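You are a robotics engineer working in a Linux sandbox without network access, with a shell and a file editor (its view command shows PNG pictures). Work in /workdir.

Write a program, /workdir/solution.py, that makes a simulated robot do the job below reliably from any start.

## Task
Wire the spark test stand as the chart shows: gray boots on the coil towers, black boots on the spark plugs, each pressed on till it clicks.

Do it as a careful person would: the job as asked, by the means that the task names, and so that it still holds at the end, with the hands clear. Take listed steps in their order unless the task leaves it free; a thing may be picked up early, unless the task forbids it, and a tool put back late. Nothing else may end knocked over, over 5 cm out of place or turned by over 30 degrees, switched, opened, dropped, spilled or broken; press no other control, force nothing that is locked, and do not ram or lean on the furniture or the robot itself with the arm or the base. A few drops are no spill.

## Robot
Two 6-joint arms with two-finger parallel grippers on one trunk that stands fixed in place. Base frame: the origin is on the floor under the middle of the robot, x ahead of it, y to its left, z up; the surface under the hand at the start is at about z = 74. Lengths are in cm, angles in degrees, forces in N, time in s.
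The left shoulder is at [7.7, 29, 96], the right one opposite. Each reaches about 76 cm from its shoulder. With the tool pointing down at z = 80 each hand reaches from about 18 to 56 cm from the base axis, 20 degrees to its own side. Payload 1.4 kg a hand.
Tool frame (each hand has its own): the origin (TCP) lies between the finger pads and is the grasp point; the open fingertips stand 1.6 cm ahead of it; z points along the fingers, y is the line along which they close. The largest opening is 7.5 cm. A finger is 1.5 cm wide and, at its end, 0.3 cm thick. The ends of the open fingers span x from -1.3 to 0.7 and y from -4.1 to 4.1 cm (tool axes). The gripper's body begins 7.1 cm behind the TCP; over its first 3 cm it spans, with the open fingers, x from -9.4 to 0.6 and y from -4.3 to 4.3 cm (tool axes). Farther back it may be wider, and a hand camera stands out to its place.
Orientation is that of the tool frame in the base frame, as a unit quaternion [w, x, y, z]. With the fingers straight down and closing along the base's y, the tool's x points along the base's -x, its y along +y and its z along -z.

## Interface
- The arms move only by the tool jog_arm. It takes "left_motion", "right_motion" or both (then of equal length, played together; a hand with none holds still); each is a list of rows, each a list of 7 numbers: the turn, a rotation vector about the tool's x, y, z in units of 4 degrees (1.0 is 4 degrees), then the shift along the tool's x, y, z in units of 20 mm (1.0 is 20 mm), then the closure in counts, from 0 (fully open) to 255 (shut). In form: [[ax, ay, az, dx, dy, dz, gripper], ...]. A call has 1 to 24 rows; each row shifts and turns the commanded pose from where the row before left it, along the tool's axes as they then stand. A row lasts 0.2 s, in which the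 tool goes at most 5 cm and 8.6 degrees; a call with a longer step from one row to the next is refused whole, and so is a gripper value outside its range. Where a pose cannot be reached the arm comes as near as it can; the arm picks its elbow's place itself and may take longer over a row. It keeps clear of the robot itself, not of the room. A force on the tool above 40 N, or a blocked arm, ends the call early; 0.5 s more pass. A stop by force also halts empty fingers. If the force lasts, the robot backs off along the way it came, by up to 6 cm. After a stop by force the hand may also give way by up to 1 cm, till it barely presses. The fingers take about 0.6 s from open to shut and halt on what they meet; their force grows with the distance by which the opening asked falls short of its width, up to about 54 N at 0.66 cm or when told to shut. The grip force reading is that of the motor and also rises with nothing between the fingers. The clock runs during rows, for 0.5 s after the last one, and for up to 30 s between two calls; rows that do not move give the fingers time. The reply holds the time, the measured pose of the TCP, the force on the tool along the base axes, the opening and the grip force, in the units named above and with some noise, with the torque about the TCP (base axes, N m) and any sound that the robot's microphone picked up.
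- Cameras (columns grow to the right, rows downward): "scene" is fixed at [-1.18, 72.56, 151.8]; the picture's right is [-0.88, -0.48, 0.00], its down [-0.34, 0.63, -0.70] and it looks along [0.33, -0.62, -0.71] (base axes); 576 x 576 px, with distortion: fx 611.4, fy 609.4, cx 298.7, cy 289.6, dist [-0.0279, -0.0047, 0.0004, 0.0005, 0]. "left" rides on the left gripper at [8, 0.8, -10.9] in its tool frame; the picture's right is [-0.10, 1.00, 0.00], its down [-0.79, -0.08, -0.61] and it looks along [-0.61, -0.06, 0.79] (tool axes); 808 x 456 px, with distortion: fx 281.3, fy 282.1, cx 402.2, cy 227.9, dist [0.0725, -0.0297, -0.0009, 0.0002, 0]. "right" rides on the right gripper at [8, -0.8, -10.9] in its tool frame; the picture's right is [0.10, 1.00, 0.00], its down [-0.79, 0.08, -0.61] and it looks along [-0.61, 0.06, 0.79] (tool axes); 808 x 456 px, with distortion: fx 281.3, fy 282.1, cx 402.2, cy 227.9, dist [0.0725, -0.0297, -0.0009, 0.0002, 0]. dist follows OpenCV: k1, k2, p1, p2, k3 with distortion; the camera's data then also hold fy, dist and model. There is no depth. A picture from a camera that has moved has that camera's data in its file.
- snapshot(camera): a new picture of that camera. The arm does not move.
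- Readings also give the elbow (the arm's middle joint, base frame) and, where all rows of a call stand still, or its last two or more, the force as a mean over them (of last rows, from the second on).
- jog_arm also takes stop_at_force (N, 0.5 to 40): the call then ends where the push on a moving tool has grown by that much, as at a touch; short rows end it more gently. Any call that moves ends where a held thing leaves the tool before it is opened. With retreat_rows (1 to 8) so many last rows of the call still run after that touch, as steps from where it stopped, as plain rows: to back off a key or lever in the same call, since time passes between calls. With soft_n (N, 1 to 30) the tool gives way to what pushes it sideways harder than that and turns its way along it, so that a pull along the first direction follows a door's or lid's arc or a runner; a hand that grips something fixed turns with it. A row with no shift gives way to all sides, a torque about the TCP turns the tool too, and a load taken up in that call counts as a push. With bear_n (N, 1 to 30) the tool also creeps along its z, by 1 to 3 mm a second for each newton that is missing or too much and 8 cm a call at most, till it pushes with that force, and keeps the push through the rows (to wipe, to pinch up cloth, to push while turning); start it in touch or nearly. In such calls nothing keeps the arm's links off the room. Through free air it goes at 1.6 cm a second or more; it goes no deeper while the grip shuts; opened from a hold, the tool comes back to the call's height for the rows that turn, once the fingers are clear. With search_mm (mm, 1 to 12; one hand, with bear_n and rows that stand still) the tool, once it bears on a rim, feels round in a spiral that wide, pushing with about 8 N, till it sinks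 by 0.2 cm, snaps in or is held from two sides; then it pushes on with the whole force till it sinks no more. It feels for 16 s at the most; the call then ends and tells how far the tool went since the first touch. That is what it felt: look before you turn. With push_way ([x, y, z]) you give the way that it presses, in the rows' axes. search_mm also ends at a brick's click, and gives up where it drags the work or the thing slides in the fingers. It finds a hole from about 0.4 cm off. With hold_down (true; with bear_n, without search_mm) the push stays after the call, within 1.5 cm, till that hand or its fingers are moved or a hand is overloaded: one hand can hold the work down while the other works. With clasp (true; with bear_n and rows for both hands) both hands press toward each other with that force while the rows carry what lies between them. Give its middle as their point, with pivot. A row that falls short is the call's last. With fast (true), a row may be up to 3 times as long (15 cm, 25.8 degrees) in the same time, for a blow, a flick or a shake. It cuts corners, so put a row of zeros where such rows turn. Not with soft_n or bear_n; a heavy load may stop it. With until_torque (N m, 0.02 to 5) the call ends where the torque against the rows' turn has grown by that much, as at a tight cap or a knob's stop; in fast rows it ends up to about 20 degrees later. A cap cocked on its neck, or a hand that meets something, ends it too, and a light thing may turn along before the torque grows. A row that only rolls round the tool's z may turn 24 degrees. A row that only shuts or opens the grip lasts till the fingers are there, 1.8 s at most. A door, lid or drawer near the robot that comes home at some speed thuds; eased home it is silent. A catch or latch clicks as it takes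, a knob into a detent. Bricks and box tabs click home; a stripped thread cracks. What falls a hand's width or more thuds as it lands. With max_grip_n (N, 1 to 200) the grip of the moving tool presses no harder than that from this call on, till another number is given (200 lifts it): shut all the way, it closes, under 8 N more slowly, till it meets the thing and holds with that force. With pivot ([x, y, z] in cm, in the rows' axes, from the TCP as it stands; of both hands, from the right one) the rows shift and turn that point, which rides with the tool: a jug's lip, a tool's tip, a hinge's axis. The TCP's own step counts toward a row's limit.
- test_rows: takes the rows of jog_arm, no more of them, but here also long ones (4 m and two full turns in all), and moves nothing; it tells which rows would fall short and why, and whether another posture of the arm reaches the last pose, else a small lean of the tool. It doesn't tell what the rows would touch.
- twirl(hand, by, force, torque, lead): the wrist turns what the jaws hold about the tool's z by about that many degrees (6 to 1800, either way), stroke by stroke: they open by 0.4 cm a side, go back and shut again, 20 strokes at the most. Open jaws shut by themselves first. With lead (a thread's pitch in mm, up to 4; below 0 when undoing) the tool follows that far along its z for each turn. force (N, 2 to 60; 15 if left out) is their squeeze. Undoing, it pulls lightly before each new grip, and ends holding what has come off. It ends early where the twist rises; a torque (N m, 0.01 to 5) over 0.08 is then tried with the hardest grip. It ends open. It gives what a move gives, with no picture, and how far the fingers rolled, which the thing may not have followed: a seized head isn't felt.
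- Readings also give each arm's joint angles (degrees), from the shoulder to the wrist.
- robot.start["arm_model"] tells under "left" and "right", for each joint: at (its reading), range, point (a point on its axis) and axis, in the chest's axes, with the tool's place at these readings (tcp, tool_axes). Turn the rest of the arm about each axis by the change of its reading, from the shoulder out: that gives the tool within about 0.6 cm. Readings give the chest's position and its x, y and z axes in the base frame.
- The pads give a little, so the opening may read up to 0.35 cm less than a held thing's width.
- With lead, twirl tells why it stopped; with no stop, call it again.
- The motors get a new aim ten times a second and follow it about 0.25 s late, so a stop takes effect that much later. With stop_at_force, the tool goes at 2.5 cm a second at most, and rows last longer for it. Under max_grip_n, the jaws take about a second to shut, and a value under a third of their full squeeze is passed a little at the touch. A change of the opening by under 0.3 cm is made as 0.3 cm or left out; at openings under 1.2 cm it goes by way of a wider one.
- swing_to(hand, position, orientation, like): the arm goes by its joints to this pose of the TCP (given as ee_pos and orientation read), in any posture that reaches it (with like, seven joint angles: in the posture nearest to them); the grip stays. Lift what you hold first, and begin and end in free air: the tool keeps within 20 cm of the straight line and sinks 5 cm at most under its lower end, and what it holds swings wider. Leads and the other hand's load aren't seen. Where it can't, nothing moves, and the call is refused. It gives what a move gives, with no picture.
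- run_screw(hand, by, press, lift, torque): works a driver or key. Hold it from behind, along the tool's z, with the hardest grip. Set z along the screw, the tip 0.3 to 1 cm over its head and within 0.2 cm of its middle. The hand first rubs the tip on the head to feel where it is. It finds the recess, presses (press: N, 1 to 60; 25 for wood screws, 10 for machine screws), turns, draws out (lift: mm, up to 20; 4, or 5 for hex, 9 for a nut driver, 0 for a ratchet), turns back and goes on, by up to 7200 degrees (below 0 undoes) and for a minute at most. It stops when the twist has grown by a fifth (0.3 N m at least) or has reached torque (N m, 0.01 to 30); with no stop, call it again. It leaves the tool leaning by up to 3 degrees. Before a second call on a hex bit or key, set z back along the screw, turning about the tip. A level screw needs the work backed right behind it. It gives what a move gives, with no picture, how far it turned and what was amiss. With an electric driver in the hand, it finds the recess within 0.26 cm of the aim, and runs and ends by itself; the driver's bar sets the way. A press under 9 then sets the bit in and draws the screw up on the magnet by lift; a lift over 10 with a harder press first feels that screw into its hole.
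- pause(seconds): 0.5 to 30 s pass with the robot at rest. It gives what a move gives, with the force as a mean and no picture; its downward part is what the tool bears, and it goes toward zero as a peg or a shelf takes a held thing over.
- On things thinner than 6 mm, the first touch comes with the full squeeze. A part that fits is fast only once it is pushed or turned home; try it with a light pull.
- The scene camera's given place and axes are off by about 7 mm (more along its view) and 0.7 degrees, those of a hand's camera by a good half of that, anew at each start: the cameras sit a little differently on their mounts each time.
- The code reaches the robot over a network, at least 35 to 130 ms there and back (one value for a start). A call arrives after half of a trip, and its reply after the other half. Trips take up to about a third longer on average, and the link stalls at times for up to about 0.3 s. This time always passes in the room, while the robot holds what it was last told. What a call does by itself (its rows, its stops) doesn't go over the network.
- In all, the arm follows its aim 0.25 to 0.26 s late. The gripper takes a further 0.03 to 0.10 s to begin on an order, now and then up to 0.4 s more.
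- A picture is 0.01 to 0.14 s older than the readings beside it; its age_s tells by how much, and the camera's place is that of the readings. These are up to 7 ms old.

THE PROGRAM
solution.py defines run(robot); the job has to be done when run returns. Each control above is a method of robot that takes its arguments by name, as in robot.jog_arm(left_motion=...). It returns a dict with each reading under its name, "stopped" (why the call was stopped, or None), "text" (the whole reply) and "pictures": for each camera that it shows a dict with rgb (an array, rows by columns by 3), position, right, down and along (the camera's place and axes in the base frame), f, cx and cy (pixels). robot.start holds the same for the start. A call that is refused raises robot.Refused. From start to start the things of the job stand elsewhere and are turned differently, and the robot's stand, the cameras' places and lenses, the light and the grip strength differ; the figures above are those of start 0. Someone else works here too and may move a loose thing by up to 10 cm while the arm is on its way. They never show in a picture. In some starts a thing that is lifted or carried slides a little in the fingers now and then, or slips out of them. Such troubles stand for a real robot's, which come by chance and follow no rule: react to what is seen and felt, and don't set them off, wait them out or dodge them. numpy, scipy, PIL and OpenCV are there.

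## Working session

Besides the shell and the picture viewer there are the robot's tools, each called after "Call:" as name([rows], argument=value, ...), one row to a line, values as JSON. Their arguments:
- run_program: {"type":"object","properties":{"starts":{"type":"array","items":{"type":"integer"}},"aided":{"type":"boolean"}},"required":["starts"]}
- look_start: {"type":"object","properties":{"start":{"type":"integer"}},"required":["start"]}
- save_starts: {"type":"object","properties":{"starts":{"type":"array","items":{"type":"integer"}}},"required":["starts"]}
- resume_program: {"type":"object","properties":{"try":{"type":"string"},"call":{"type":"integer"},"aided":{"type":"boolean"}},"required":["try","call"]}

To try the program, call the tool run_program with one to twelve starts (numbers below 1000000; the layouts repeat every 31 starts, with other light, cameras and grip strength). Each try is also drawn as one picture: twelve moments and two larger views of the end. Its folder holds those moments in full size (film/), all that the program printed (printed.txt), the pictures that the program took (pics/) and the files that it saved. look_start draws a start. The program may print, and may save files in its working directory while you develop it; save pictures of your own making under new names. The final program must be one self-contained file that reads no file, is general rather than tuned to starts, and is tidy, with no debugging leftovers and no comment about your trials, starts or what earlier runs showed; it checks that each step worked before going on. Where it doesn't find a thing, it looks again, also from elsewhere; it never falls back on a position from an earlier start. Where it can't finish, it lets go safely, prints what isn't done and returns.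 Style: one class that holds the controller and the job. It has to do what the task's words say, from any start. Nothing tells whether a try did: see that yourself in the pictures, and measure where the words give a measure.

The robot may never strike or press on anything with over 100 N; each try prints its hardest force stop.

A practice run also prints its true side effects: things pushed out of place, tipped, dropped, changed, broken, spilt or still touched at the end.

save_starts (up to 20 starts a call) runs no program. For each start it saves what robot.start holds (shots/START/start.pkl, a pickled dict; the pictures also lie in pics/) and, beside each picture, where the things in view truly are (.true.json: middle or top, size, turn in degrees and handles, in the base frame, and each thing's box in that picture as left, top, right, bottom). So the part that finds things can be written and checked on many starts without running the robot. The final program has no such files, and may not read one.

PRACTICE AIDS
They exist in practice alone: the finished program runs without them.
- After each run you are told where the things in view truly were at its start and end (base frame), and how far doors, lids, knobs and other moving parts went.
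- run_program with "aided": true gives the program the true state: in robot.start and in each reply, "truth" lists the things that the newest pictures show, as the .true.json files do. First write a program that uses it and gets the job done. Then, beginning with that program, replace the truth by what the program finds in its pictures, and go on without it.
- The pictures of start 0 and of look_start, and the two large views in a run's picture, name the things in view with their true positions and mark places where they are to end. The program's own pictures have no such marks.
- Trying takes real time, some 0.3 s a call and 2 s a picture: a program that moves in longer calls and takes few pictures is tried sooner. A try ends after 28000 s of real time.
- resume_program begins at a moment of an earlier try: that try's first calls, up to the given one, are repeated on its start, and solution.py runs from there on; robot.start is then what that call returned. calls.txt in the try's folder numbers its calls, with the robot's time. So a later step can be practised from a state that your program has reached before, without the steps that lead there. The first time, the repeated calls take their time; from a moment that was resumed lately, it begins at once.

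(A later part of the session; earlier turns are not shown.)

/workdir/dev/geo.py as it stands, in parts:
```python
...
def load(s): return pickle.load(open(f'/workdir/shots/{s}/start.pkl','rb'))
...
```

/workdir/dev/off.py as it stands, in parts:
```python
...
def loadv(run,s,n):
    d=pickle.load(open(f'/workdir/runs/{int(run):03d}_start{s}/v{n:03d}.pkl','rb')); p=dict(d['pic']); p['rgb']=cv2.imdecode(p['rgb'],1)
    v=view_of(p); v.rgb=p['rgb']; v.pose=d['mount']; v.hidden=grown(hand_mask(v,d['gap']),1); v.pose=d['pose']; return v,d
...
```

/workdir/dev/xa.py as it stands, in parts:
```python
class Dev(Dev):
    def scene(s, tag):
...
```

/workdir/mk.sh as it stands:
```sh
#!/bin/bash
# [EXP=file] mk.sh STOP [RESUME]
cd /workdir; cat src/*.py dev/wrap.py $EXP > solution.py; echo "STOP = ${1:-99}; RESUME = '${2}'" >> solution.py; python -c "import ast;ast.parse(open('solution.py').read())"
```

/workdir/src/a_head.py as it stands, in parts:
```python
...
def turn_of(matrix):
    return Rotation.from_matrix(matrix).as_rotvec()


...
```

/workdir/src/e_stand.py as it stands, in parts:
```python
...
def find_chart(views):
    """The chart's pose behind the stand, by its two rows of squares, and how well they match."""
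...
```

```bash
cd /workdir && cat src/f_boots.py src/e_stand.py
```

```text
# ------------------------------------------------------------------- boots
# A boot's frame has its origin where the cable enters it, and x toward its mouth.

CABLE = 0.315
PADS = np.array([-0.2, 0, 0.7])  # where the fingers hold a boot, in the tool's frame
PROFILE = {"gray": np.array([(0, 0.41), (1.62, 1.01), (4.2, 1.01)]),
           "black": np.array([(0, 0.41), (1.98, 0.855), (5.17, 0.855)])}
END_PROBES = np.array([  # along the boot, toward the eye, aside; weight: red is due if it is positive, else none is
    (-0.2, 0.35, 0, 3), (-0.7, 0.35, 0, 2), (-1.3, 0.3, 0, 1.5), (-1.9, 0.3, 0, 0.6),
    (0.25, 0.5, 0, -3), (0.7, 0.65, 0, -2), (1.4, 0.9, 0, -1), (2.5, 0.9, 0, -0.7), (3.5, 0.9, 0, -0.5),
    *((s, toward, side * aside, weight) for side in (1, -1) for s, toward, aside, weight in (
        (-0.25, 0.25, 0.2, 1.5), (-1.2, 0.25, 0.2, 1), (0.3, 0.35, 0.35, -2), (0.9, 0.5, 0.55, -1.5),
        (1.6, 0.5, 0.75, -0.8), (-0.3, 0, 0.6, -0.5), (-1.3, 0, 0.6, -0.4)))])

STUB = np.array([(0, -1.5, 1), (-2, -4, 1), (2, -4, 1), (0, -8, 1),  # pixels about a held cable's end; 1: red is due
                 (0, 2.5, 0), (0, 6, 0), (-5, 3, 0), (5, 3, 0), (-9, 0, 0), (9, 0, 0)])


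def boot_at(kind, junction, axis, spread):
    """A boot and its uncertainty; spread is of its pitch, yaw (degrees) and place along, aside and up."""
    scale = np.r_[1e-3, np.radians(spread[:2]), spread[2:]]
    return SimpleNamespace(kind=kind, pose=frame(np.column_stack([axis, *across(axis)]), junction),
                           covariance=np.diag(scale ** 2))


def loosened(boot, degrees, cm):
    extra = np.diag(np.r_[0, np.radians([degrees] * 2), [cm] * 3] ** 2)
    return SimpleNamespace(kind=boot.kind, pose=boot.pose, covariance=boot.covariance + extra)


def on_table(view, boot, doubt):
    """A boot moved along the line of sight till it lies on the table."""
    eye, middle = view.pose[:3, 3], along(boot, 2.5)
    shift = (middle - eye) * (PROFILE[boot.kind][-1, 1] + 0.03 - middle[2]) / (middle - eye)[2]
    return boot_at(boot.kind, boot.pose[:3, 3] + shift, boot.pose[:3, 0], (3, 3, doubt, doubt, 0.09))


def carried(pose, boot):
    """The same boot in another frame."""
    return SimpleNamespace(kind=boot.kind, pose=pose @ boot.pose, covariance=boot.covariance)


def length_of(kind):
    return PROFILE[kind][-1, 0]


def along(boot, distance):
    return boot.pose[:3, 3] + np.multiply.outer(distance, boot.pose[:3, 0])


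def boot_hull(boot):
    ring = np.array([(0, np.cos(a), np.sin(a)) for a in np.arange(10) * np.pi / 5])
    return apply(boot.pose, np.vstack([s * X + r * ring for s, r in PROFILE[boot.kind]]))


def probe_pixels(view, junctions, axes, probes):
    offset = view.pose[:3, 3] - junctions
    toward = unit(offset - axes * (offset * axes).sum(1, keepdims=True))
    return project(view, junctions[:, None] + probes[:, :3] @ np.stack([axes, toward, np.cross(axes, toward)], 1))


def end_score(view, junctions, axes):
    """How well, up to 1, a red cable ends at each junction, coming along its axis."""
    pixels = probe_pixels(view, junctions, axes, END_PROBES)
    weights = END_PROBES[:, 3]
    miss = np.abs(np.clip(2 * sample(view.redness, pixels) - 0.3, 0, 1) - (weights > 0))
    return 1 - np.where(flagged(view.hidden, pixels), 0.5 * (END_PROBES[:, 0] < 1), miss) @ np.abs(weights) / 10


def shade_of(view, boot):
    """The boot's lightness as a share of that of the table about it."""
    body = probe_pixels(view, boot.pose[None, :3, 3], boot.pose[None, :3, 0],
                        np.array([(s, 0.6, y) for s in np.arange(0.7, 3.6, 0.4) for y in (-0.3, 0.3)]))[0]
    around = project(view, along(boot, 2.0) * [1, 1, 0] + np.array(list(itertools.product(*[range(-6, 7, 2)] * 2, [0]))))
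    body, around = (sample(view.light, p[~flagged(view.hidden | view.red, p)]) for p in (body, around))
    return np.median(body) / np.percentile(around, 75) if len(body) > 4 and len(around) > 4 else np.nan


def boot_edges(view, boot):
    """Outline points and tangents of the boot and its cable, a point inside for each, and which are the cable's."""
    stations, radii = np.vstack([(-1.7, CABLE), (0, CABLE), PROFILE[boot.kind]]).T
    first, last = np.array([0, 2, 3]), np.array([1, 3, 4])
    points, tangents = turned_edges(view.pose[:3, 3], along(boot, stations[first]), np.tile(boot.pose[:3, 0], (3, 1)),
                                    stations[last] - stations[first], radii[first], radii[last], along=5, around=16)
    eye = apply(inverse(boot.pose), view.pose[:3, 3])
    taper = (radii[3] - radii[2]) / stations[3]
    near_arc, far_arc = np.array([0, 1, 2, 13, 14, 15]), np.arange(5, 11)
    shown = np.zeros(points.shape[:2], bool)
    shown[:, :10] = True
    shown[1] &= abs(radii[2] + taper * eye[0]) < 0.9 * np.hypot(eye[1], eye[2])
    shown[0, 26 + near_arc] = True
    shown[2, 26 + (near_arc if eye[0] < stations[-1] else far_arc)] = True
    cone = np.nonzero(shown)[0]
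    return points[shown], tangents[shown], along(boot, (stations[first] + stations[last])[cone] / 2), cone == 0


def fit_boot(view, boot):
    """The boot refined on one picture; its merit, about 1 at best, tells how well it shows there."""
    random, prior = np.random.default_rng(0), np.diag(np.r_[np.ones(6), 0.12, 0.12, 0.6, 0.7] ** -2)
    prior[:6, :6] = np.linalg.inv(boot.covariance)  # the other unknowns: the cable's bend, and how blur swells outlines
    mean, spread = np.zeros(6), boot.covariance
    for count in (2500, 600, 400):
        steps = np.vstack([mean, random.multivariate_normal(mean, spread, count)])
        axes = Rotation.from_rotvec(steps[:, :3]).apply(X) @ boot.pose[:3, :3].T
        merit = end_score(view, apply(boot.pose, steps[:, 3:]), axes) - 0.012 * ((steps @ prior[:6, :6]) * steps).sum(1)
        best = steps[np.argsort(-merit)[:20]]
        mean, spread = best[0], 0.5 * np.cov(best.T) + 0.02 * boot.covariance
    found = SimpleNamespace(kind=boot.kind, pose=boot.pose @ nudge(mean), eye=view.pose[:3, 3])
    beside_red = view.hidden | grown(view.red, 2)
    wide = int(np.clip(0.6 * view.focal[0] / np.linalg.norm(found.pose[:3, 3] - view.pose[:3, 3]), 5, 12))
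    for reach in (wide, 4):
        points, tangents, inside, cable = boot_edges(view, found)
        pixels, normals = normals_in(view, points, tangents)
        inward = np.sign(((project(view, inside) - pixels) * normals).sum(1))
        red = edge_peaks(view.tint, pixels, normals, inward, reach, view.hidden, 0.08)
        body = edge_peaks(view.light, pixels, normals, -inward * (boot.kind == "black"), reach, beside_red, 0.012)
        places, strength = (np.where(cable[:, None], a, b) for a, b in zip(red, body))
        jacobian = motion_jacobian(view, found.pose, points, normals)
        bendable = apply(inverse(found.pose), points)[:, :1] < -0.05
        jacobian = np.c_[jacobian, jacobian[:, 1:3] * bendable, inward * cable, inward * ~cable]
        pull, start = np.r_[step_of(inverse(found.pose) @ boot.pose), np.zeros(4)], np.zeros(10)
        if reach > 4:
            start, information, _ = settle(jacobian, places, strength * cable[:, None], (3, 3, 2), prior, pull, start)
            steps = random.multivariate_normal(start, 1.5 * np.linalg.inv(prior + information), 500)
            miss = places - (steps @ jacobian.T)[:, :, None]
            support = (np.sqrt(strength) / (1 + (miss / 1.2) ** 2)).max(axis=2).sum(axis=1)
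            start = steps[(support - 0.3 * (((steps - pull) @ prior) * (steps - pull)).sum(1)).argmax()]
        step, information, weight = settle(jacobian, places, strength, (1.5, 1.2, 1, 0.8, 0.8), prior, pull, start)
        found.pose = found.pose @ nudge(step)
    found.covariance = np.linalg.inv(prior + information)[:6, :6]
    found.end = float(end_score(view, found.pose[None, :3, 3], found.pose[None, :3, 0])[0])
    share = (weight > 0.5)[~cable].sum() / max((~cable & ~flagged(beside_red, pixels)).sum(), 12)
    found.merit = 1.6 * found.end + 0.6 * min(share, 0.9) - 1.1
    return found


def rim_pixels(view, boot, station, radius, squash=1.0):
    """Pixels of the near side of a circle about the boot's axis; the middle one faces the eye."""
    axis, angles = boot.pose[:3, 0], np.linspace(-0.8, 0.8, 9)[:, None]
    aside = unit(np.cross(axis, view.pose[:3, 3] - along(boot, station)))
    return project(view, along(boot, station) + radius * (np.cos(angles) * np.cross(aside, axis) + squash * np.sin(angles) * aside))


def end_pixels(view, boot):
    """Where the cable's end and the mouth's rim show in the picture."""
    return np.array([rim_pixels(view, boot, 0, CABLE)[4], rim_pixels(view, boot, *PROFILE[boot.kind][-1])[4]])


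def find_cable_end(view, near):
    """The pixel where a cable that comes down the picture enters its boot, or None."""
    spots = near + np.array(list(itertools.product(range(-9, 10), range(-40, 31))))
    spots = spots[((sample(view.redness, spots[:, None] + STUB[:, :2]) > 0.5) == STUB[:, 2]).all(axis=1)]
    if not len(spots):
        return None
    apart_from = np.linalg.norm(spots - spots[np.linalg.norm(spots - near, axis=1).argmin()], axis=1)
    end, steps = spots[apart_from < 7].mean(axis=0), np.arange(-10, 10.1, 0.5)
    grid = end + np.stack(np.meshgrid(steps, steps), axis=-1)
    tint = sample(view.tint, grid)
    column = np.average(steps, weights=np.maximum(tint[8:15].mean(axis=0) - 0.3 * tint.max(), 0))
    fall = -np.diff(tint[12:, np.abs(steps - column) < 1.6].mean(axis=1))
    return end + [column, np.average(steps[13:] - 0.25, weights=np.maximum(fall - 0.3 * fall.max(), 0))]


def mouth_evidence(view, boot, squash, shifts):
    """For each shift down the picture, how clearly (0 to 1) the boot's smooth body ends at its mouth there."""
    rim, way = rim_pixels(view, boot, *PROFILE[boot.kind][-1], squash), unit(np.diff(end_pixels(view, boot), axis=0))
    spots = rim[:, None, None] + (shifts[:, None] + np.array([-8, -6, -4, -2, -1, 1, 2]))[..., None] * way
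    level = np.log(sample(view.light, spots) + 20)
    edge = np.abs(level[..., 5:].sum(-1) - level[..., 3:5].sum(-1)) / 2
    return np.tanh(np.maximum(edge - 1.5 * np.abs(np.diff(level[..., :4])).max(-1), 0) / 0.15).mean(axis=0)


def fit_held(view, boot, gap):
    """A boot in the fingers, corrected for how it has slipped; None if it is gone. All is in the tool's frame."""
    expected = end_pixels(view, boot)
    end = find_cable_end(view, expected[0])
    if end is None:  # another cable may cover it
        return boot if sample(view.redness, expected[:1] - [0, 4])[0] > 0.5 else None
    slip = np.linalg.norm(end - expected[0])
    spread = np.array([0.025, 0.012, 0.08, 0.04, 0.02]) + slip * np.array([0.012, 0, 0.02, 0, 0.01])

    def moved(step):
        return carried(frame(origin=PADS) @ nudge(np.r_[0, step]) @ frame(origin=-PADS), boot)

    step, mouth, doubt = np.zeros(5), expected[1], 100.0
    for stage in range(4):
        now = end_pixels(view, moved(step))
        jacobian = np.stack([(end_pixels(view, moved(step + 1e-4 * e)) - now).ravel() / 1e-4 for e in np.eye(5)], axis=1)
        if stage == 2:
            shifts = np.arange(-2 * slip - 4, 2 * slip + 4, 0.25)
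            evidence = mouth_evidence(view, moved(step), min((gap + 0.1) / (2 * PROFILE[boot.kind][-1, 1]), 1), shifts)
            best = (evidence - 0.15 * (shifts / (slip + 3)) ** 2).argmax()
            if evidence[best] > 0.3:
                mouth, doubt = now[1] + shifts[best] * unit(now[1] - now[0]), 0.6
        weighted = jacobian.T * np.array([0.5, 0.5, 100, doubt]) ** -2
        step = np.linalg.solve(weighted @ jacobian + np.diag(spread ** -2), weighted @ (np.r_[end, mouth] - now.ravel() + jacobian @ step))
    return moved(step)


def shade_fits(view, boot, slack=0.0):
    shade = shade_of(view, boot)
    return shade < 0.55 + slack if boot.kind == "black" else shade > 0.5 - slack


def loose_boots(view, within=48.0):
    """All boots that lie on the table and show in the view."""
    spots = at_height(view, np.argwhere(view.red & ~view.hidden)[:, ::-1], 1.0)
    spots = spots[np.linalg.norm(spots - view.pose[:3, 3], axis=1) < within]
    spots = np.unique(np.rint(spots * 4), axis=0) / 4
    if not len(spots):
        return []
    headings = about(2, np.radians(np.arange(0, 360, 12)))[:, :, 0]
    scores = np.array([end_score(view, spots, np.tile(axis, (len(spots), 1))) for axis in headings])
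    score, heading = scores.max(axis=0), headings[scores.argmax(axis=0)]
    boots = []
    while score.max() > 0.55:
        k = score.argmax()
        score[np.linalg.norm(spots - spots[k], axis=1) < 1.0] = 0
        boots += [fit_boot(view, boot_at(kind, spots[k] - (1.0 - PROFILE[kind][-1, 1]) * Z, heading[k],
                                         (5, 10, 0.4, 0.4, 0.2))) for kind in PROFILE]
    return distinct([boot for boot in boots if boot.merit > 0.6 and shade_fits(view, boot)])


def distinct(boots):
    """The boots, best first, without second sightings of the same one."""
    kept = []
    for boot in sorted(boots, key=lambda boot: -boot.merit):
        if all(np.linalg.norm(along(boot, 0.7) - along(other, 0.7)) > 1.2 for other in kept):
            kept.append(boot)
    return kept


# ------------------------------------------------------------------- stand
# Stand frame: origin on the table under the middle of the tower tips, x along the towers and plugs.

TOWERS, PLUGS = "ABCDEFGH", "12345678"
COLUMNS = 14.0 - 4.0 * np.arange(8)
TOWER_Z, PLUG_Z, PLUG_X = 3.76, 10.35, 5.9
CHART_TILT = np.radians(30)


def stand_model():
    model = SimpleNamespace(boxes=[], cones=[])
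    add_box(model, (-0.3, 12.9), (-19.5, 19.5), (0, 0.6), 0.2)
    add_box(model, (2.42, 6.72), (-15.75, 15.75), (0.6, 5.6), 0.15)
    add_box(model, (10.45, 12.45), (-17, 17), (8.8, 11.78), 0.45)
    add_box(model, (10.45, 12.45), (-16, 16), (11.78, 11.79), 0.85, False)
    add_box(model, (10.64, 10.9), (-14.1, 14.1), (6.3, 8.8), 0.2)
    add_box(model, (10.63, 10.64), (-8, 8), (6.32, 8.38), 0.45)
    for side in (1, -1):
        add_box(model, (10.66, 12.2), sorted((14.07 * side, 15.95 * side)), (0.6, 8.8), 0.15)
        for x in (1.1, 11.3):
            add_turned(model, (x, 18.1 * side, 0), Z, [(0.6, 0.8), (1.2, 0.7)], 0.4, False)
    for y in COLUMNS:
        add_turned(model, (0, y, TOWER_Z), X, [(-0.01, 0.24), (0, 0.24)], 0.5)
        add_turned(model, (0, y, TOWER_Z), X, [(0, 0.4), (0.3, 0.62)], 0.15, False)
        add_turned(model, (0, y, TOWER_Z), X, [(0.3, 0.62), (2.42, 0.62)], 0.15)
        add_turned(model, (0, y, PLUG_Z), X, [(PLUG_X, 0.3), (6.48, 0.3)], 0.7, False)
        add_turned(model, (0, y, PLUG_Z), X, [(6.48, 0.47), (8.15, 0.47), (8.15, 0.6), (9.6, 0.6)], 0.9)
        add_turned(model, (0, y, PLUG_Z), X, [(9.6, 0.8), (10.45, 0.8)], 0.6, False)
    return model


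def correlation(view, level, blocked, pixels, shades):
    """For each row of pixels, how well the picture's shades there go with the expected ones."""
    used = ~flagged(blocked, pixels)
    seen, known = (used * (values - (used * values).sum(1, keepdims=True) / (used.sum(1, keepdims=True) + 1e-9))
                   for values in (sample(level, pixels), np.log(shades)))
    return (seen * known).sum(1) / np.sqrt((seen ** 2).sum(1) * (known ** 2).sum(1) + 1e-9), used.mean(1)


def find_stand(view, model, blocked):
    """The stand's pose on the table that matches the picture's shades best, and their correlation."""
    eye, level = view.pose[:3, 3], cv2.GaussianBlur(np.log(view.light + 15), (0, 0), 1.5)
    aims = np.array([(x, y, 0) for x in np.arange(-3, 15, 2.0) for y in np.linspace(-23, 23, 17)]
                    + [(x, y, 11.6) for x in (11.3, 12.2) for y in np.linspace(-15, 15, 16)])

    def search(middle, spans, counts):
        local_eye = about(2, -middle[2]) @ (eye - [middle[0], middle[1], TABLE])
        rays = unit(aims - local_eye)
        reach, shades = cast(model, local_eye, rays)
        points = local_eye + rays * np.minimum(reach, -local_eye[2] / rays[:, 2])[:, None]
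        trials = middle + np.array(list(itertools.product(*(np.linspace(-s, s, n) for s, n in zip(spans, counts)))))
        placed = points @ about(2, -trials[:, 2]) + np.c_[trials[:, :2], np.full(len(trials), TABLE)][:, None]
        score, share = correlation(view, level, blocked, project(view, placed), shades)
        score *= np.minimum(share / 0.6, 1)
        return score.max(), tuple(trials[score.argmax()])

    _, best = max(search(np.array([39.0, y, 0.0]), (15, 12, 0.3), (25, 21, 7)) for y in (-25, 0, 25))
    match, best = search(np.array(best), (2.5, 2.5, 0.1), (11, 11, 9))
    return frame(about(2, best[2]), [best[0], best[1], TABLE]), match


def home_in(view, model, blocked, covariance):
    """Bring a view that may be far off near to the stand by its shades; returns their correlation."""
    eye, random = view.pose[:3, 3], np.random.default_rng(0)
    aims = random.uniform([-3, -23, 0], [15, 23, 0], (700, 3))
    aims[:250] = random.uniform([6, -18, 10], [13, 18, 11.6], (250, 3))
    aims = aims[~flagged(blocked, project(view, aims))]
    if len(aims) < 60:
        return 0.0
    rays = unit(aims - eye)
    reach, shades = cast(model, eye, rays)
    reach = np.minimum(reach, -eye[2] / np.minimum(rays[:, 2], -1e-3))
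    near = reach < np.linalg.norm(aims - eye, axis=1) + 22
    local, shades = apply(inverse(view.pose), eye + rays * reach[:, None])[near], shades[near]
    level = cv2.GaussianBlur(np.log(view.light + 15), (0, 0), 2)
    stiffness, mean, spread = np.linalg.inv(covariance), np.zeros(6), covariance
    for count in (900, 400, 300, 300):
        steps = random.multivariate_normal(mean, spread, count)
        steps[0] = mean
        moved = (local - steps[:, None, 3:]) @ Rotation.from_rotvec(steps[:, :3]).as_matrix()
        score, share = correlation(view, level, blocked, to_pixels(view, moved), shades)
        merit = score * np.minimum(share / 0.7, 1) - 0.003 * ((steps @ stiffness) * steps).sum(1)
        best = np.argsort(-merit)[:24]
        mean, spread = steps[best[:8]].mean(axis=0), 1.3 * np.cov(steps[best].T) + 0.005 * covariance
    view.pose = view.pose @ nudge(steps[best[0]])
    return float(score[best[0]])


def on_chart(aside, up):
    """Points of the chart's face in its frame, whose origin is at the middle of its foot."""
    return np.stack(np.broadcast_arrays(up * np.sin(CHART_TILT), aside, up * np.cos(CHART_TILT)), axis=-1).reshape(-1, 3)


def find_chart(views):
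    """The chart's pose behind the stand, by its two rows of squares, and how well they match."""
    aside, up = np.meshgrid(np.arange(-20.6, 20.7, 1.212), (3, 7.3, 9.3, 11.5, 15.8, 17.7, 19.7))
    in_square = (np.abs(aside % 4.85 - 2.425) < 1.7) & (np.abs(aside) < 19)
    shades = np.select([in_square & (abs(up - 8.3) < 2), in_square & (up > 17)], [0.5, 0.3], 0.8).ravel()
    levels, best = [cv2.GaussianBlur(np.log(view.light + 15), (0, 0), 2) for view in views], np.array([30.0, 0, 0])
    for spans, counts in (((5, 12, 0.2), (11, 31, 11)), ((1.5, 5.6, 0.04), (9, 37, 7))):
        trials = best + np.array(list(itertools.product(*(np.linspace(-s, s, n) for s, n in zip(spans, counts)))))
        placed = on_chart(aside, up) @ about(2, -trials[:, 2]) + trials[:, None] * [1, 1, 0]
        scores, shares = np.stack([correlation(view, level, view.hidden, project(view, placed), shades)
                                   for view, level in zip(views, levels)], axis=1)
        match = (scores * shares).sum(axis=0) / np.maximum(shares.sum(axis=0), 0.5)
        best = trials[match.argmax()]
    return frame(about(2, best[2]), best * [1, 1, 0]), match.max()
```

```bash
cd /workdir && ls runs/023_start12 | head -80 | tr '\n' ' '; cat runs/023_start12/printed.txt; grep -n "#\|== " runs/023_start12/log.txt | cut -c1-200; cat dev/t42.py dev/off.py dev/bird.py
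```

```text
calls.txt film film.png leads008.pkl leads013.pkl leads017.pkl leads022.pkl log.txt pics printed.txt solution.py v001.pkl v002.pkl v003.pkl v004.pkl v005.pkl v006.pkl v007.pkl v008.pkl v009.pkl v010.pkl v011.pkl v012.pkl v013.pkl v014.pkl v015.pkl v016.pkl v017.pkl v018.pkl v019.pkl v020.pkl v021.pkl v022.pkl op 3 t 151.9 real 241 {}
9:== op 0 side 1 look 5
28:    # lead g[18.96 24.78  0.58] yaw-101 up-2 m1.04 bother 1.3 1.1 under 0.0 wing 1 apex [25.54 40.85 -0.45]
29:    # lead g[ 0.26 25.04  1.05] yaw-77 up1 m0.70 bother 0.5 0.4 under 0.0 wing 1 apex [ 3.45 41.96 -0.33]
30:    # lead g[-5.36 13.91  1.07] yaw-113 up2 m1.04 bother 0.1 0.1 under 0.0 wing 1 apex [-2.93 29.24  0.19]
31:    # lead g[21.08 14.76  0.91] yaw-125 up5 m1.04 bother 5.6 2.8 under 0.0 wing 1 apex [33.28 26.58  0.51]
32:    # TOW 3
33:    # PINCHPLAN cost 0.91 [29.44 25.51  1.8 ] y29 l-0 p36
34:    # PINCH look 9
44:== op 1 side 1 look 10
61:    # lead g[-0.54 24.95  0.93] yaw-93 up-1 m0.97 bother 0.2 0.2 under 0.0 wing 1 apex [ 3.29 42.12  0.31]
62:    # lead g[-5.47 13.88  1.17] yaw-115 up4 m1.03 bother 0.1 0.0 under 0.0 wing 1 apex [-2.88 29.02 -0.19]
63:    # lead g[11.97 30.38  1.87] yaw-111 up-4 m0.97 bother 1.0 0.1 under 0.0 wing 1 apex [19.67 45.42 -1.06]
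64:    # FLIP 1 -1
65:== op 2 side -1 look 14
84:    # lead g[-10.59 -23.3    1.37] yaw90 up1 m1.02 bother 0.0 0.0 under 0.0 wing 1 apex [ -9.43 -40.25   0.36]
85:    # lead g[ 10.03 -24.33   0.71] yaw114 up4 m1.04 bother 2.0 0.6 under 0.0 wing 1 apex [ 17.93 -39.4   -0.77]
86:    # lead g[ 24.43 -26.73   0.49] yaw83 up2 m1.04 bother 11.1 5.3 under 0.0 wing 1 apex [ 23.91 -43.64  -0.55]
87:    # lead g[  0.54 -28.86   1.02] yaw80 up2 m1.02 bother 0.1 0.1 under 0.0 wing 1 apex [ -1.31 -46.01   0.03]
88:    # TOW 2
89:    # PINCHPLAN cost 0.63 [ 23.79 -43.62   1.82] y-7 l0 p24
90:    # PINCH look 18
100:== op 3 side -1 look 19
117:    # lead g[-10.67 -23.4    1.27] yaw90 up-1 m1.02 bother 0.0 0.0 under 0.0 wing 1 apex [ -8.52 -40.27   0.41]
118:    # lead g[  0.52 -28.88   1.  ] yaw81 up1 m1.04 bother 0.1 0.1 under 0.0 wing 1 apex [ -0.01 -46.3    0.49]
119:    # lead g[ 10.01 -24.37   0.74] yaw114 up4 m1.04 bother 1.5 0.6 under 0.0 wing 1 apex [ 17.91 -39.55  -0.43]
120:    # FLIP 0 1
121:== end 151.9 240.97854375839233
from bird import *
import re
ims=[];lab=[]
for a in sys.argv[2:]:
    s,ops=a.split(':'); T=open(f'/workdir/runs/{int(sys.argv[1]):03d}_start{s}/log.txt').read()
    for op in ids(ops):
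        side,n=map(int,re.search(rf'== op {op} side (-?1) look (\d+)',T).groups())
        ims.append(bird([loadv(sys.argv[1],s,k)[0] for k in range(n,n+4)],side,6.5,xr=(36,-18),yr=(56,10))[0]); lab.append(f'{s}:{op}')
show(ims,5,1,lab)
# offline harness: ideal arm
import pickle,sys,os,time
os.makedirs('/tmp/mock',exist_ok=True); os.chdir('/tmp/mock'); open('log.txt','w')
exec(open('/workdir/solution.py').read())
def W(*a): print(*a)
class R:
    class Refused(Exception): pass
    def __init__(s):
        s.start=pickle.load(open('/workdir/shots/0/start.pkl','rb')); s.r=dict(s.start); s.n=0; s.truth=None
    def jog_arm(s,**k):
        for h in HANDS:
            if h+'_motion' in k:
                T=frame(Rotation.from_quat(np.roll(s.r[h+'_orientation'],-1)).as_matrix(),s.r[h+'_ee_pos'])
                for row in k[h+'_motion']:
                    assert np.linalg.norm(row[:3])*4<8.6 and np.linalg.norm(row[3:6])*2<5,row
                    T=T@nudge(np.array(row[:6])*np.repeat([np.radians(4),2],3))
                s.r=dict(s.r); s.r[h+'_orientation']=np.roll(Rotation.from_matrix(T[:3,:3]).as_quat(),1); s.r[h+'_ee_pos']=T[:3,3]; s.r[h+'_finger_gap']=max(7.5*(1-row[6]/255),1.8); s.r['stopped']=None; s.r['text']='t:'
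        return s.r
def loadv(run,s,n):
    d=pickle.load(open(f'/workdir/runs/{int(run):03d}_start{s}/v{n:03d}.pkl','rb')); p=dict(d['pic']); p['rgb']=cv2.imdecode(p['rgb'],1)
    v=view_of(p); v.rgb=p['rgb']; v.pose=d['mount']; v.hidden=grown(hand_mask(v,d['gap']),1); v.pose=d['pose']; return v,d
def state(run,s,n):
    "state at the leads file of look n"
    L=pickle.load(open(f'/workdir/runs/{run:03d}_start{s}/leads{n:03d}.pkl','rb')); V=[loadv(run,s,k) for k in L['shots']]; e=V[-1][1]
    d=Dev(R()); d.errors=e['errors']; d.hand=e['hand']; d.depths=e['depths']; d.loose=L['loose']; d.offset={h:joint_errors(d.errors,h).copy() for h in HANDS}
    d.chart=chart_balls(find_chart([v for v,_ in V])[0]); return d,[l for l in [L['best']]+L['lying'] if l]
from vv import *
def bird(views,side,k=7,z=.5,xr=(32,-18),yr=(52,6)):
    xs,ys=np.arange(xr[0],xr[1],-1/k),side*np.arange(yr[0],yr[1],-1/k)[::side]; P=np.stack([*np.meshgrid(xs,ys,indexing='ij'),np.full((len(xs),len(ys)),z)],-1)
    out=np.zeros(P.shape,np.uint8); best=np.full(P.shape[:2],1e9)
    for v in views:
        px=project(v,P); d=np.linalg.norm(P-v.pose[:3,3],axis=-1); d[flagged(grown(v.hidden,3),px)]=1e9
        c=cv2.remap(bgr(v),px[...,0].astype(np.float32),px[...,1].astype(np.float32),cv2.INTER_LINEAR); u=d<best; out[u]=c[u]; best[u]=d[u]
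    return out,lambda p:np.stack([(ys[0]-np.asarray(p)[...,1])*k,(xs[0]-np.asarray(p)[...,0])*k],-1)
def sides(run,s):
    L=[loadv(run,s,n) for n in range(5,13)]
    return {1:L[:4],-1:L[4:]}
if __name__=='__main__':
    ims=[];lab=[]
    for s in (0,2,7,9,12,16,18,21,25,26,27,30):
        for side,L in sides(19,s).items():
            ims.append(bird([v for v,d in L],side,5.6)[0]); lab.append(f'{s}'+'RL'[side>0]); print(s,side,[(round(d['share'],2)) for v,d in L],end=';')
    show(ims,6,1,lab)
```

```bash
cd /workdir && ./mk.sh 99 && cat > dev/t45.py <<'E'
exec(open('/workdir/dev/off.py').read())
for n in (8,13,17,22):
    L=pickle.load(open(f'/workdir/runs/023_start12/leads{n:03d}.pkl','rb')); V=[loadv(23,12,k)[0] for k in L['shots']]
    c,m=find_chart(V); print(n,c[:3,3],np.degrees(turn_of(c[:3,:3]))[2],m)
E
python dev/t45.py; sed -n 33,44p runs/023_start12/log.txt | cut -c1-220; ls runs/023_start12/film
```

```text
8 [29.62  2.71 -0.  ] -1.5278874536821956 0.9101146950438253
13 [23.5  10.89  0.  ] 11.459155902616466 0.479790220653475
17 [25.   9.6  0. ] 9.931268448934269 0.5017799526091408
22 [25.38 10.22  0.  ] 9.16732472209317 0.5214161582432795
    # PINCHPLAN cost 0.91 [29.44 25.51  1.8 ] y29 l-0 p36
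    # PINCH look 9
    travel c23 t51 l [29.44 25.51  5.8 ] y29 l-0 p36 err [ 0.08 -0.12  0.17] q [  3.  69.  41.  41. 108.  26.]
    look 9 c24 l share 0.00 at [29.52 25.4   5.97] y28 l0 p36 corr [0. 0. 0.] [0. 0. 0.] gap 2.11 cpu 1.5
    reach c25 [29.54 25.34  2.6 ] y29 l-0 p36 [0.03 0.05 0.12] F [-5.6, 0.7, 1.5]
      !! call 26 stopped in row 2 (left hand): the force on the tool changed by as much as was asked; the commanded pose now lies on the row's line, as far along as the tool got ["stopped in row 2 (left hand): the force 
    squeeze gap 0.59 60.1
    follow c28 [29.56 25.42  4.36] y28 l0 p35 F [1.5, -1.0, -2.7] gap 0.56
    follow c29 [15.83 44.9   3.14] y58 l-1 p35 F [0.6, -1.2, 1.3] gap 0.56
    reach c31 [14.9  43.97  5.06] y58 l-0 p35 [ 0.23 -0.24  0.06] F [5.3, 0.8, -2.4]
    reach c32 [15.13 43.74  8.12] y58 l-1 p35 [-0.04 -0.13  0.02] F [-0.6, -0.2, -1.3]
== op 1 side 1 look 10
00_0s.png
01_13s.png
02_25s.png
03_38s.png
04_50s.png
05_61s.png
06_74s.png
07_93s.png
08_107s.png
09_126s.png
10_140s.png
11_152s.png
```

View /workdir/runs/023_start12/film.png

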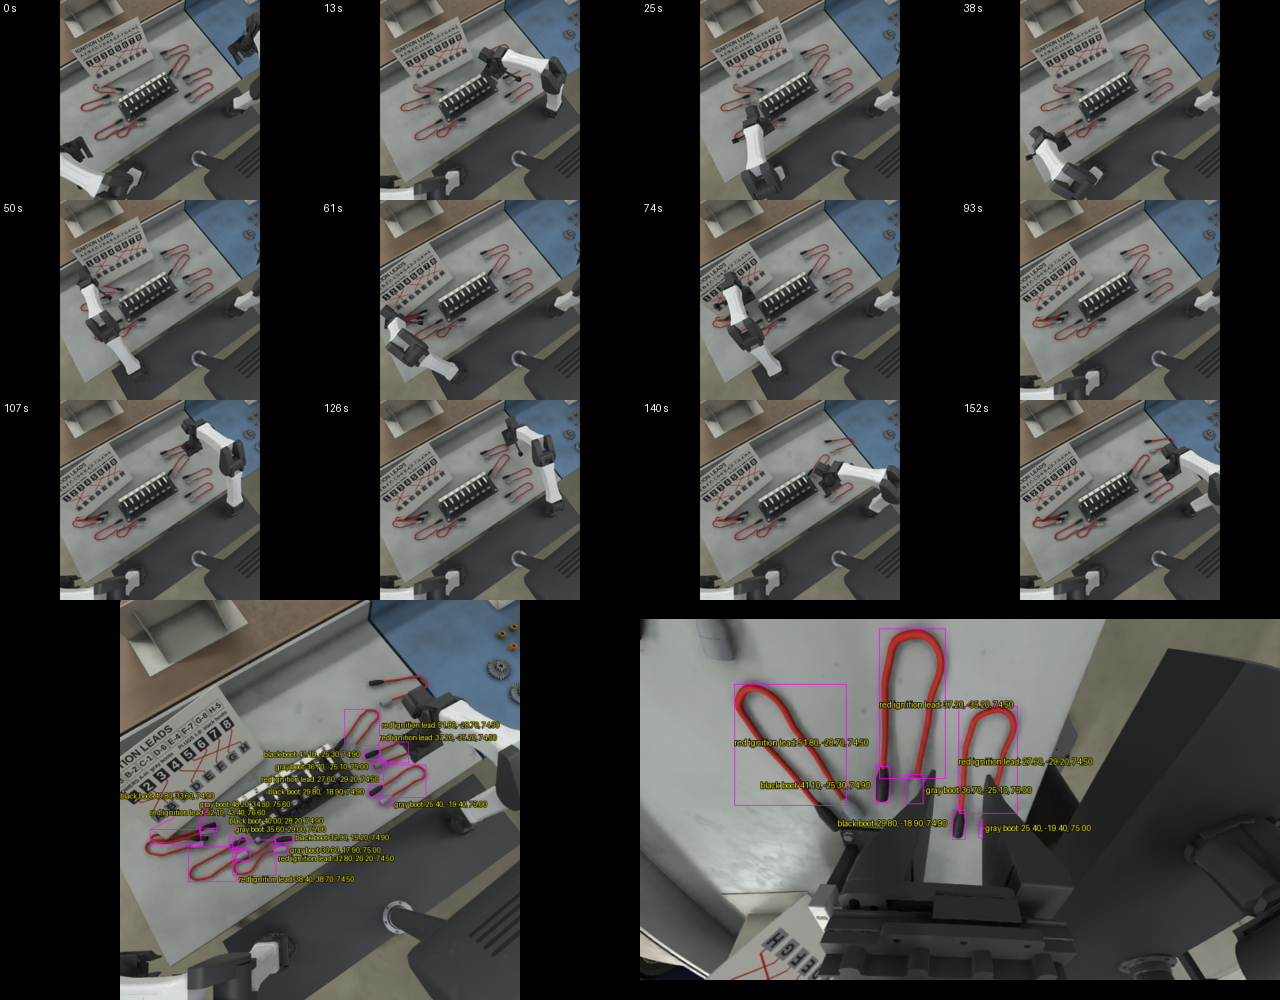

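```bash
cd /workdir && python -c "
import cv2,numpy as np
I=[cv2.imread(f'runs/023_start12/film/{n}.png') for n in ('03_38s','04_50s','05_61s','07_93s')]
print(I[0].shape)
cv2.imwrite('dev/z.png',np.vstack([np.hstack([cv2.resize(i[20:420,0:400],None,fx=1.4,fy=1.4) for i in I[k:k+2]]) for k in (0,2)]))"
```

```text
(400, 640, 3)
```

View /workdir/dev/z.png

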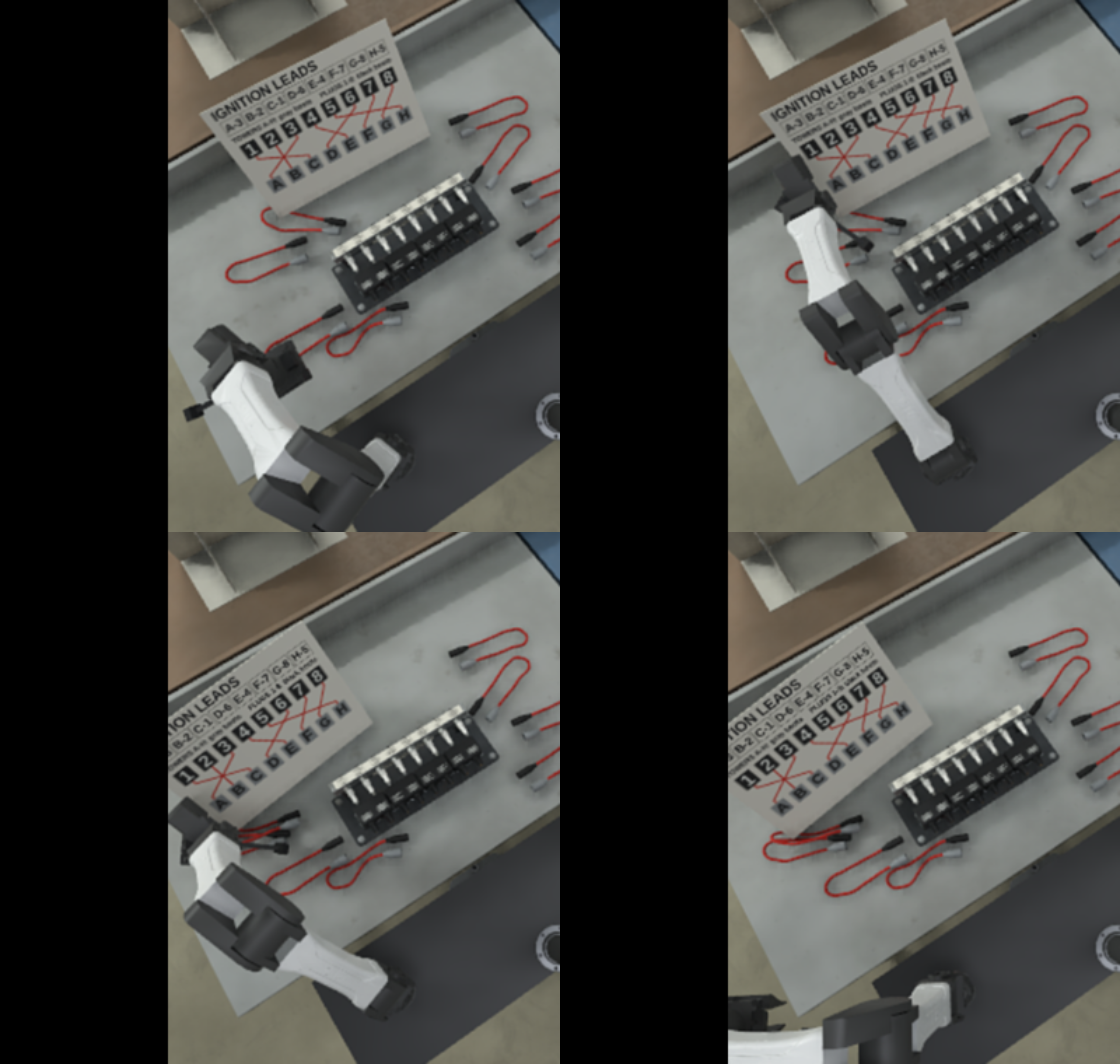

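```bash
cd /workdir && python - <<'E'
import pickle,cv2,numpy as np
I=[]
for n in (6,7,9,12):
    d=pickle.load(open(f'runs/023_start12/v{n:03d}.pkl','rb')); I.append(cv2.imdecode(d['pic']['rgb'],1)[...,::-1])
cv2.imwrite('dev/z.png',np.vstack([np.hstack(I[:2]),np.hstack(I[2:])]))
E
```

```text
(no output)
```

View /workdir/dev/z.png

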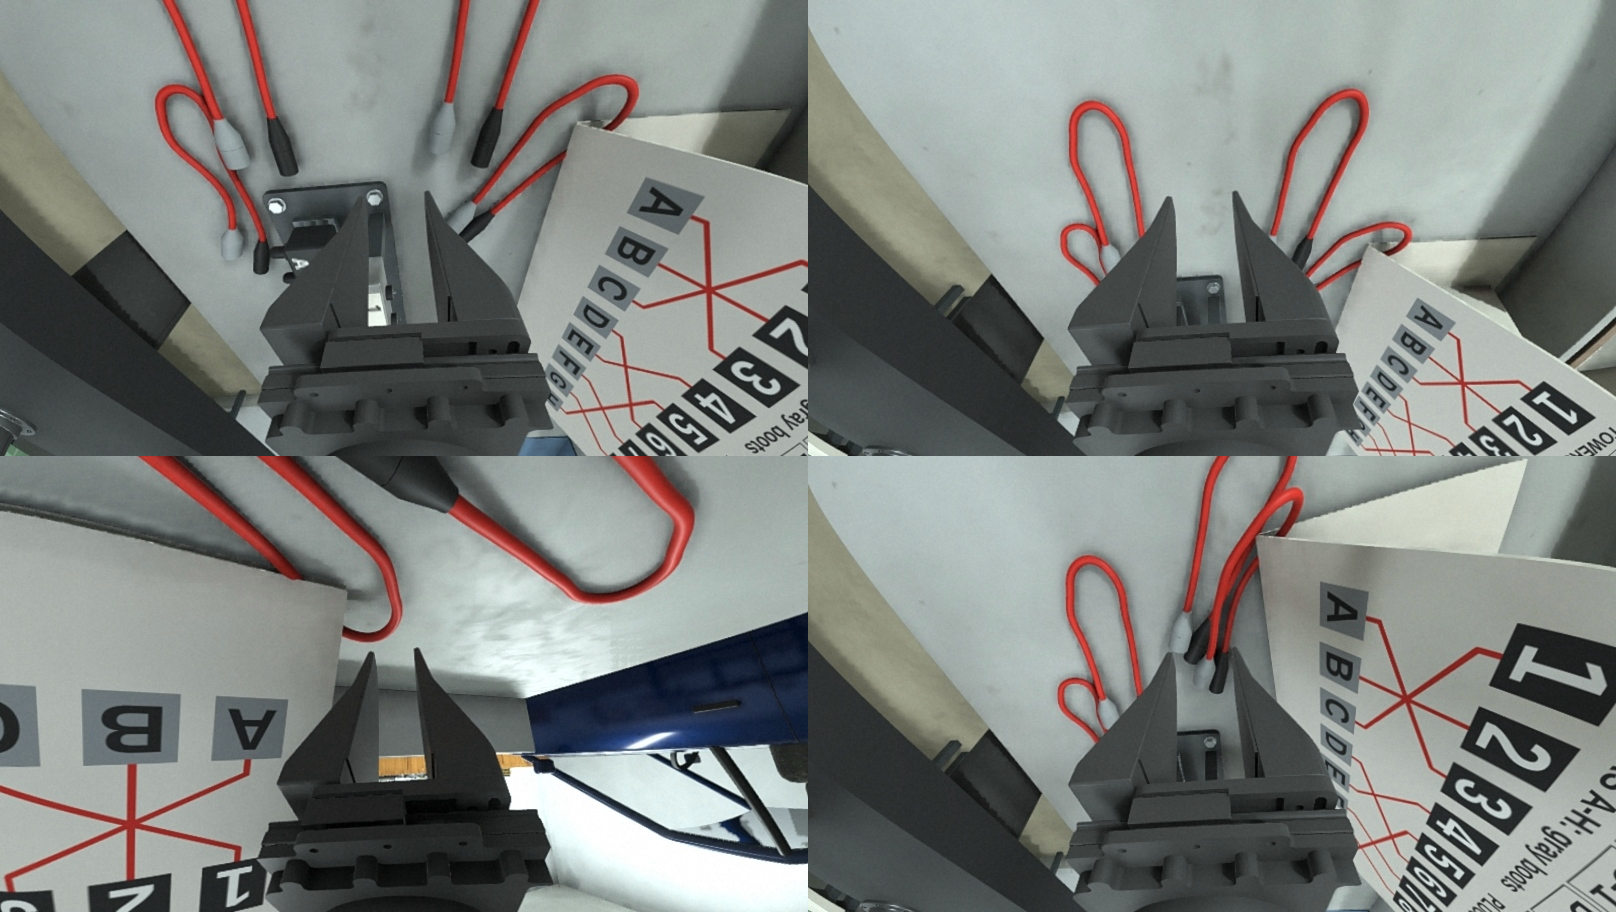

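```bash
cd /workdir && python - <<'E'
import cv2,numpy as np,glob
I=[]
for s in range(31):
    f=sorted(glob.glob(f'shots/{s}/pics/*scene.png'))[0]; i=cv2.imread(f)[40:300,0:380].copy()
    i=cv2.resize(i,None,fx=.84,fy=.84,interpolation=cv2.INTER_AREA); cv2.putText(i,str(s),(4,20),0,.7,(0,255,255),2); I.append(i)
I+= [I[0]*0]*5
cv2.imwrite('dev/z.png',np.vstack([np.hstack(I[k:k+6]) for k in range(0,36,6)]))
E
```

```text
(no output)
```

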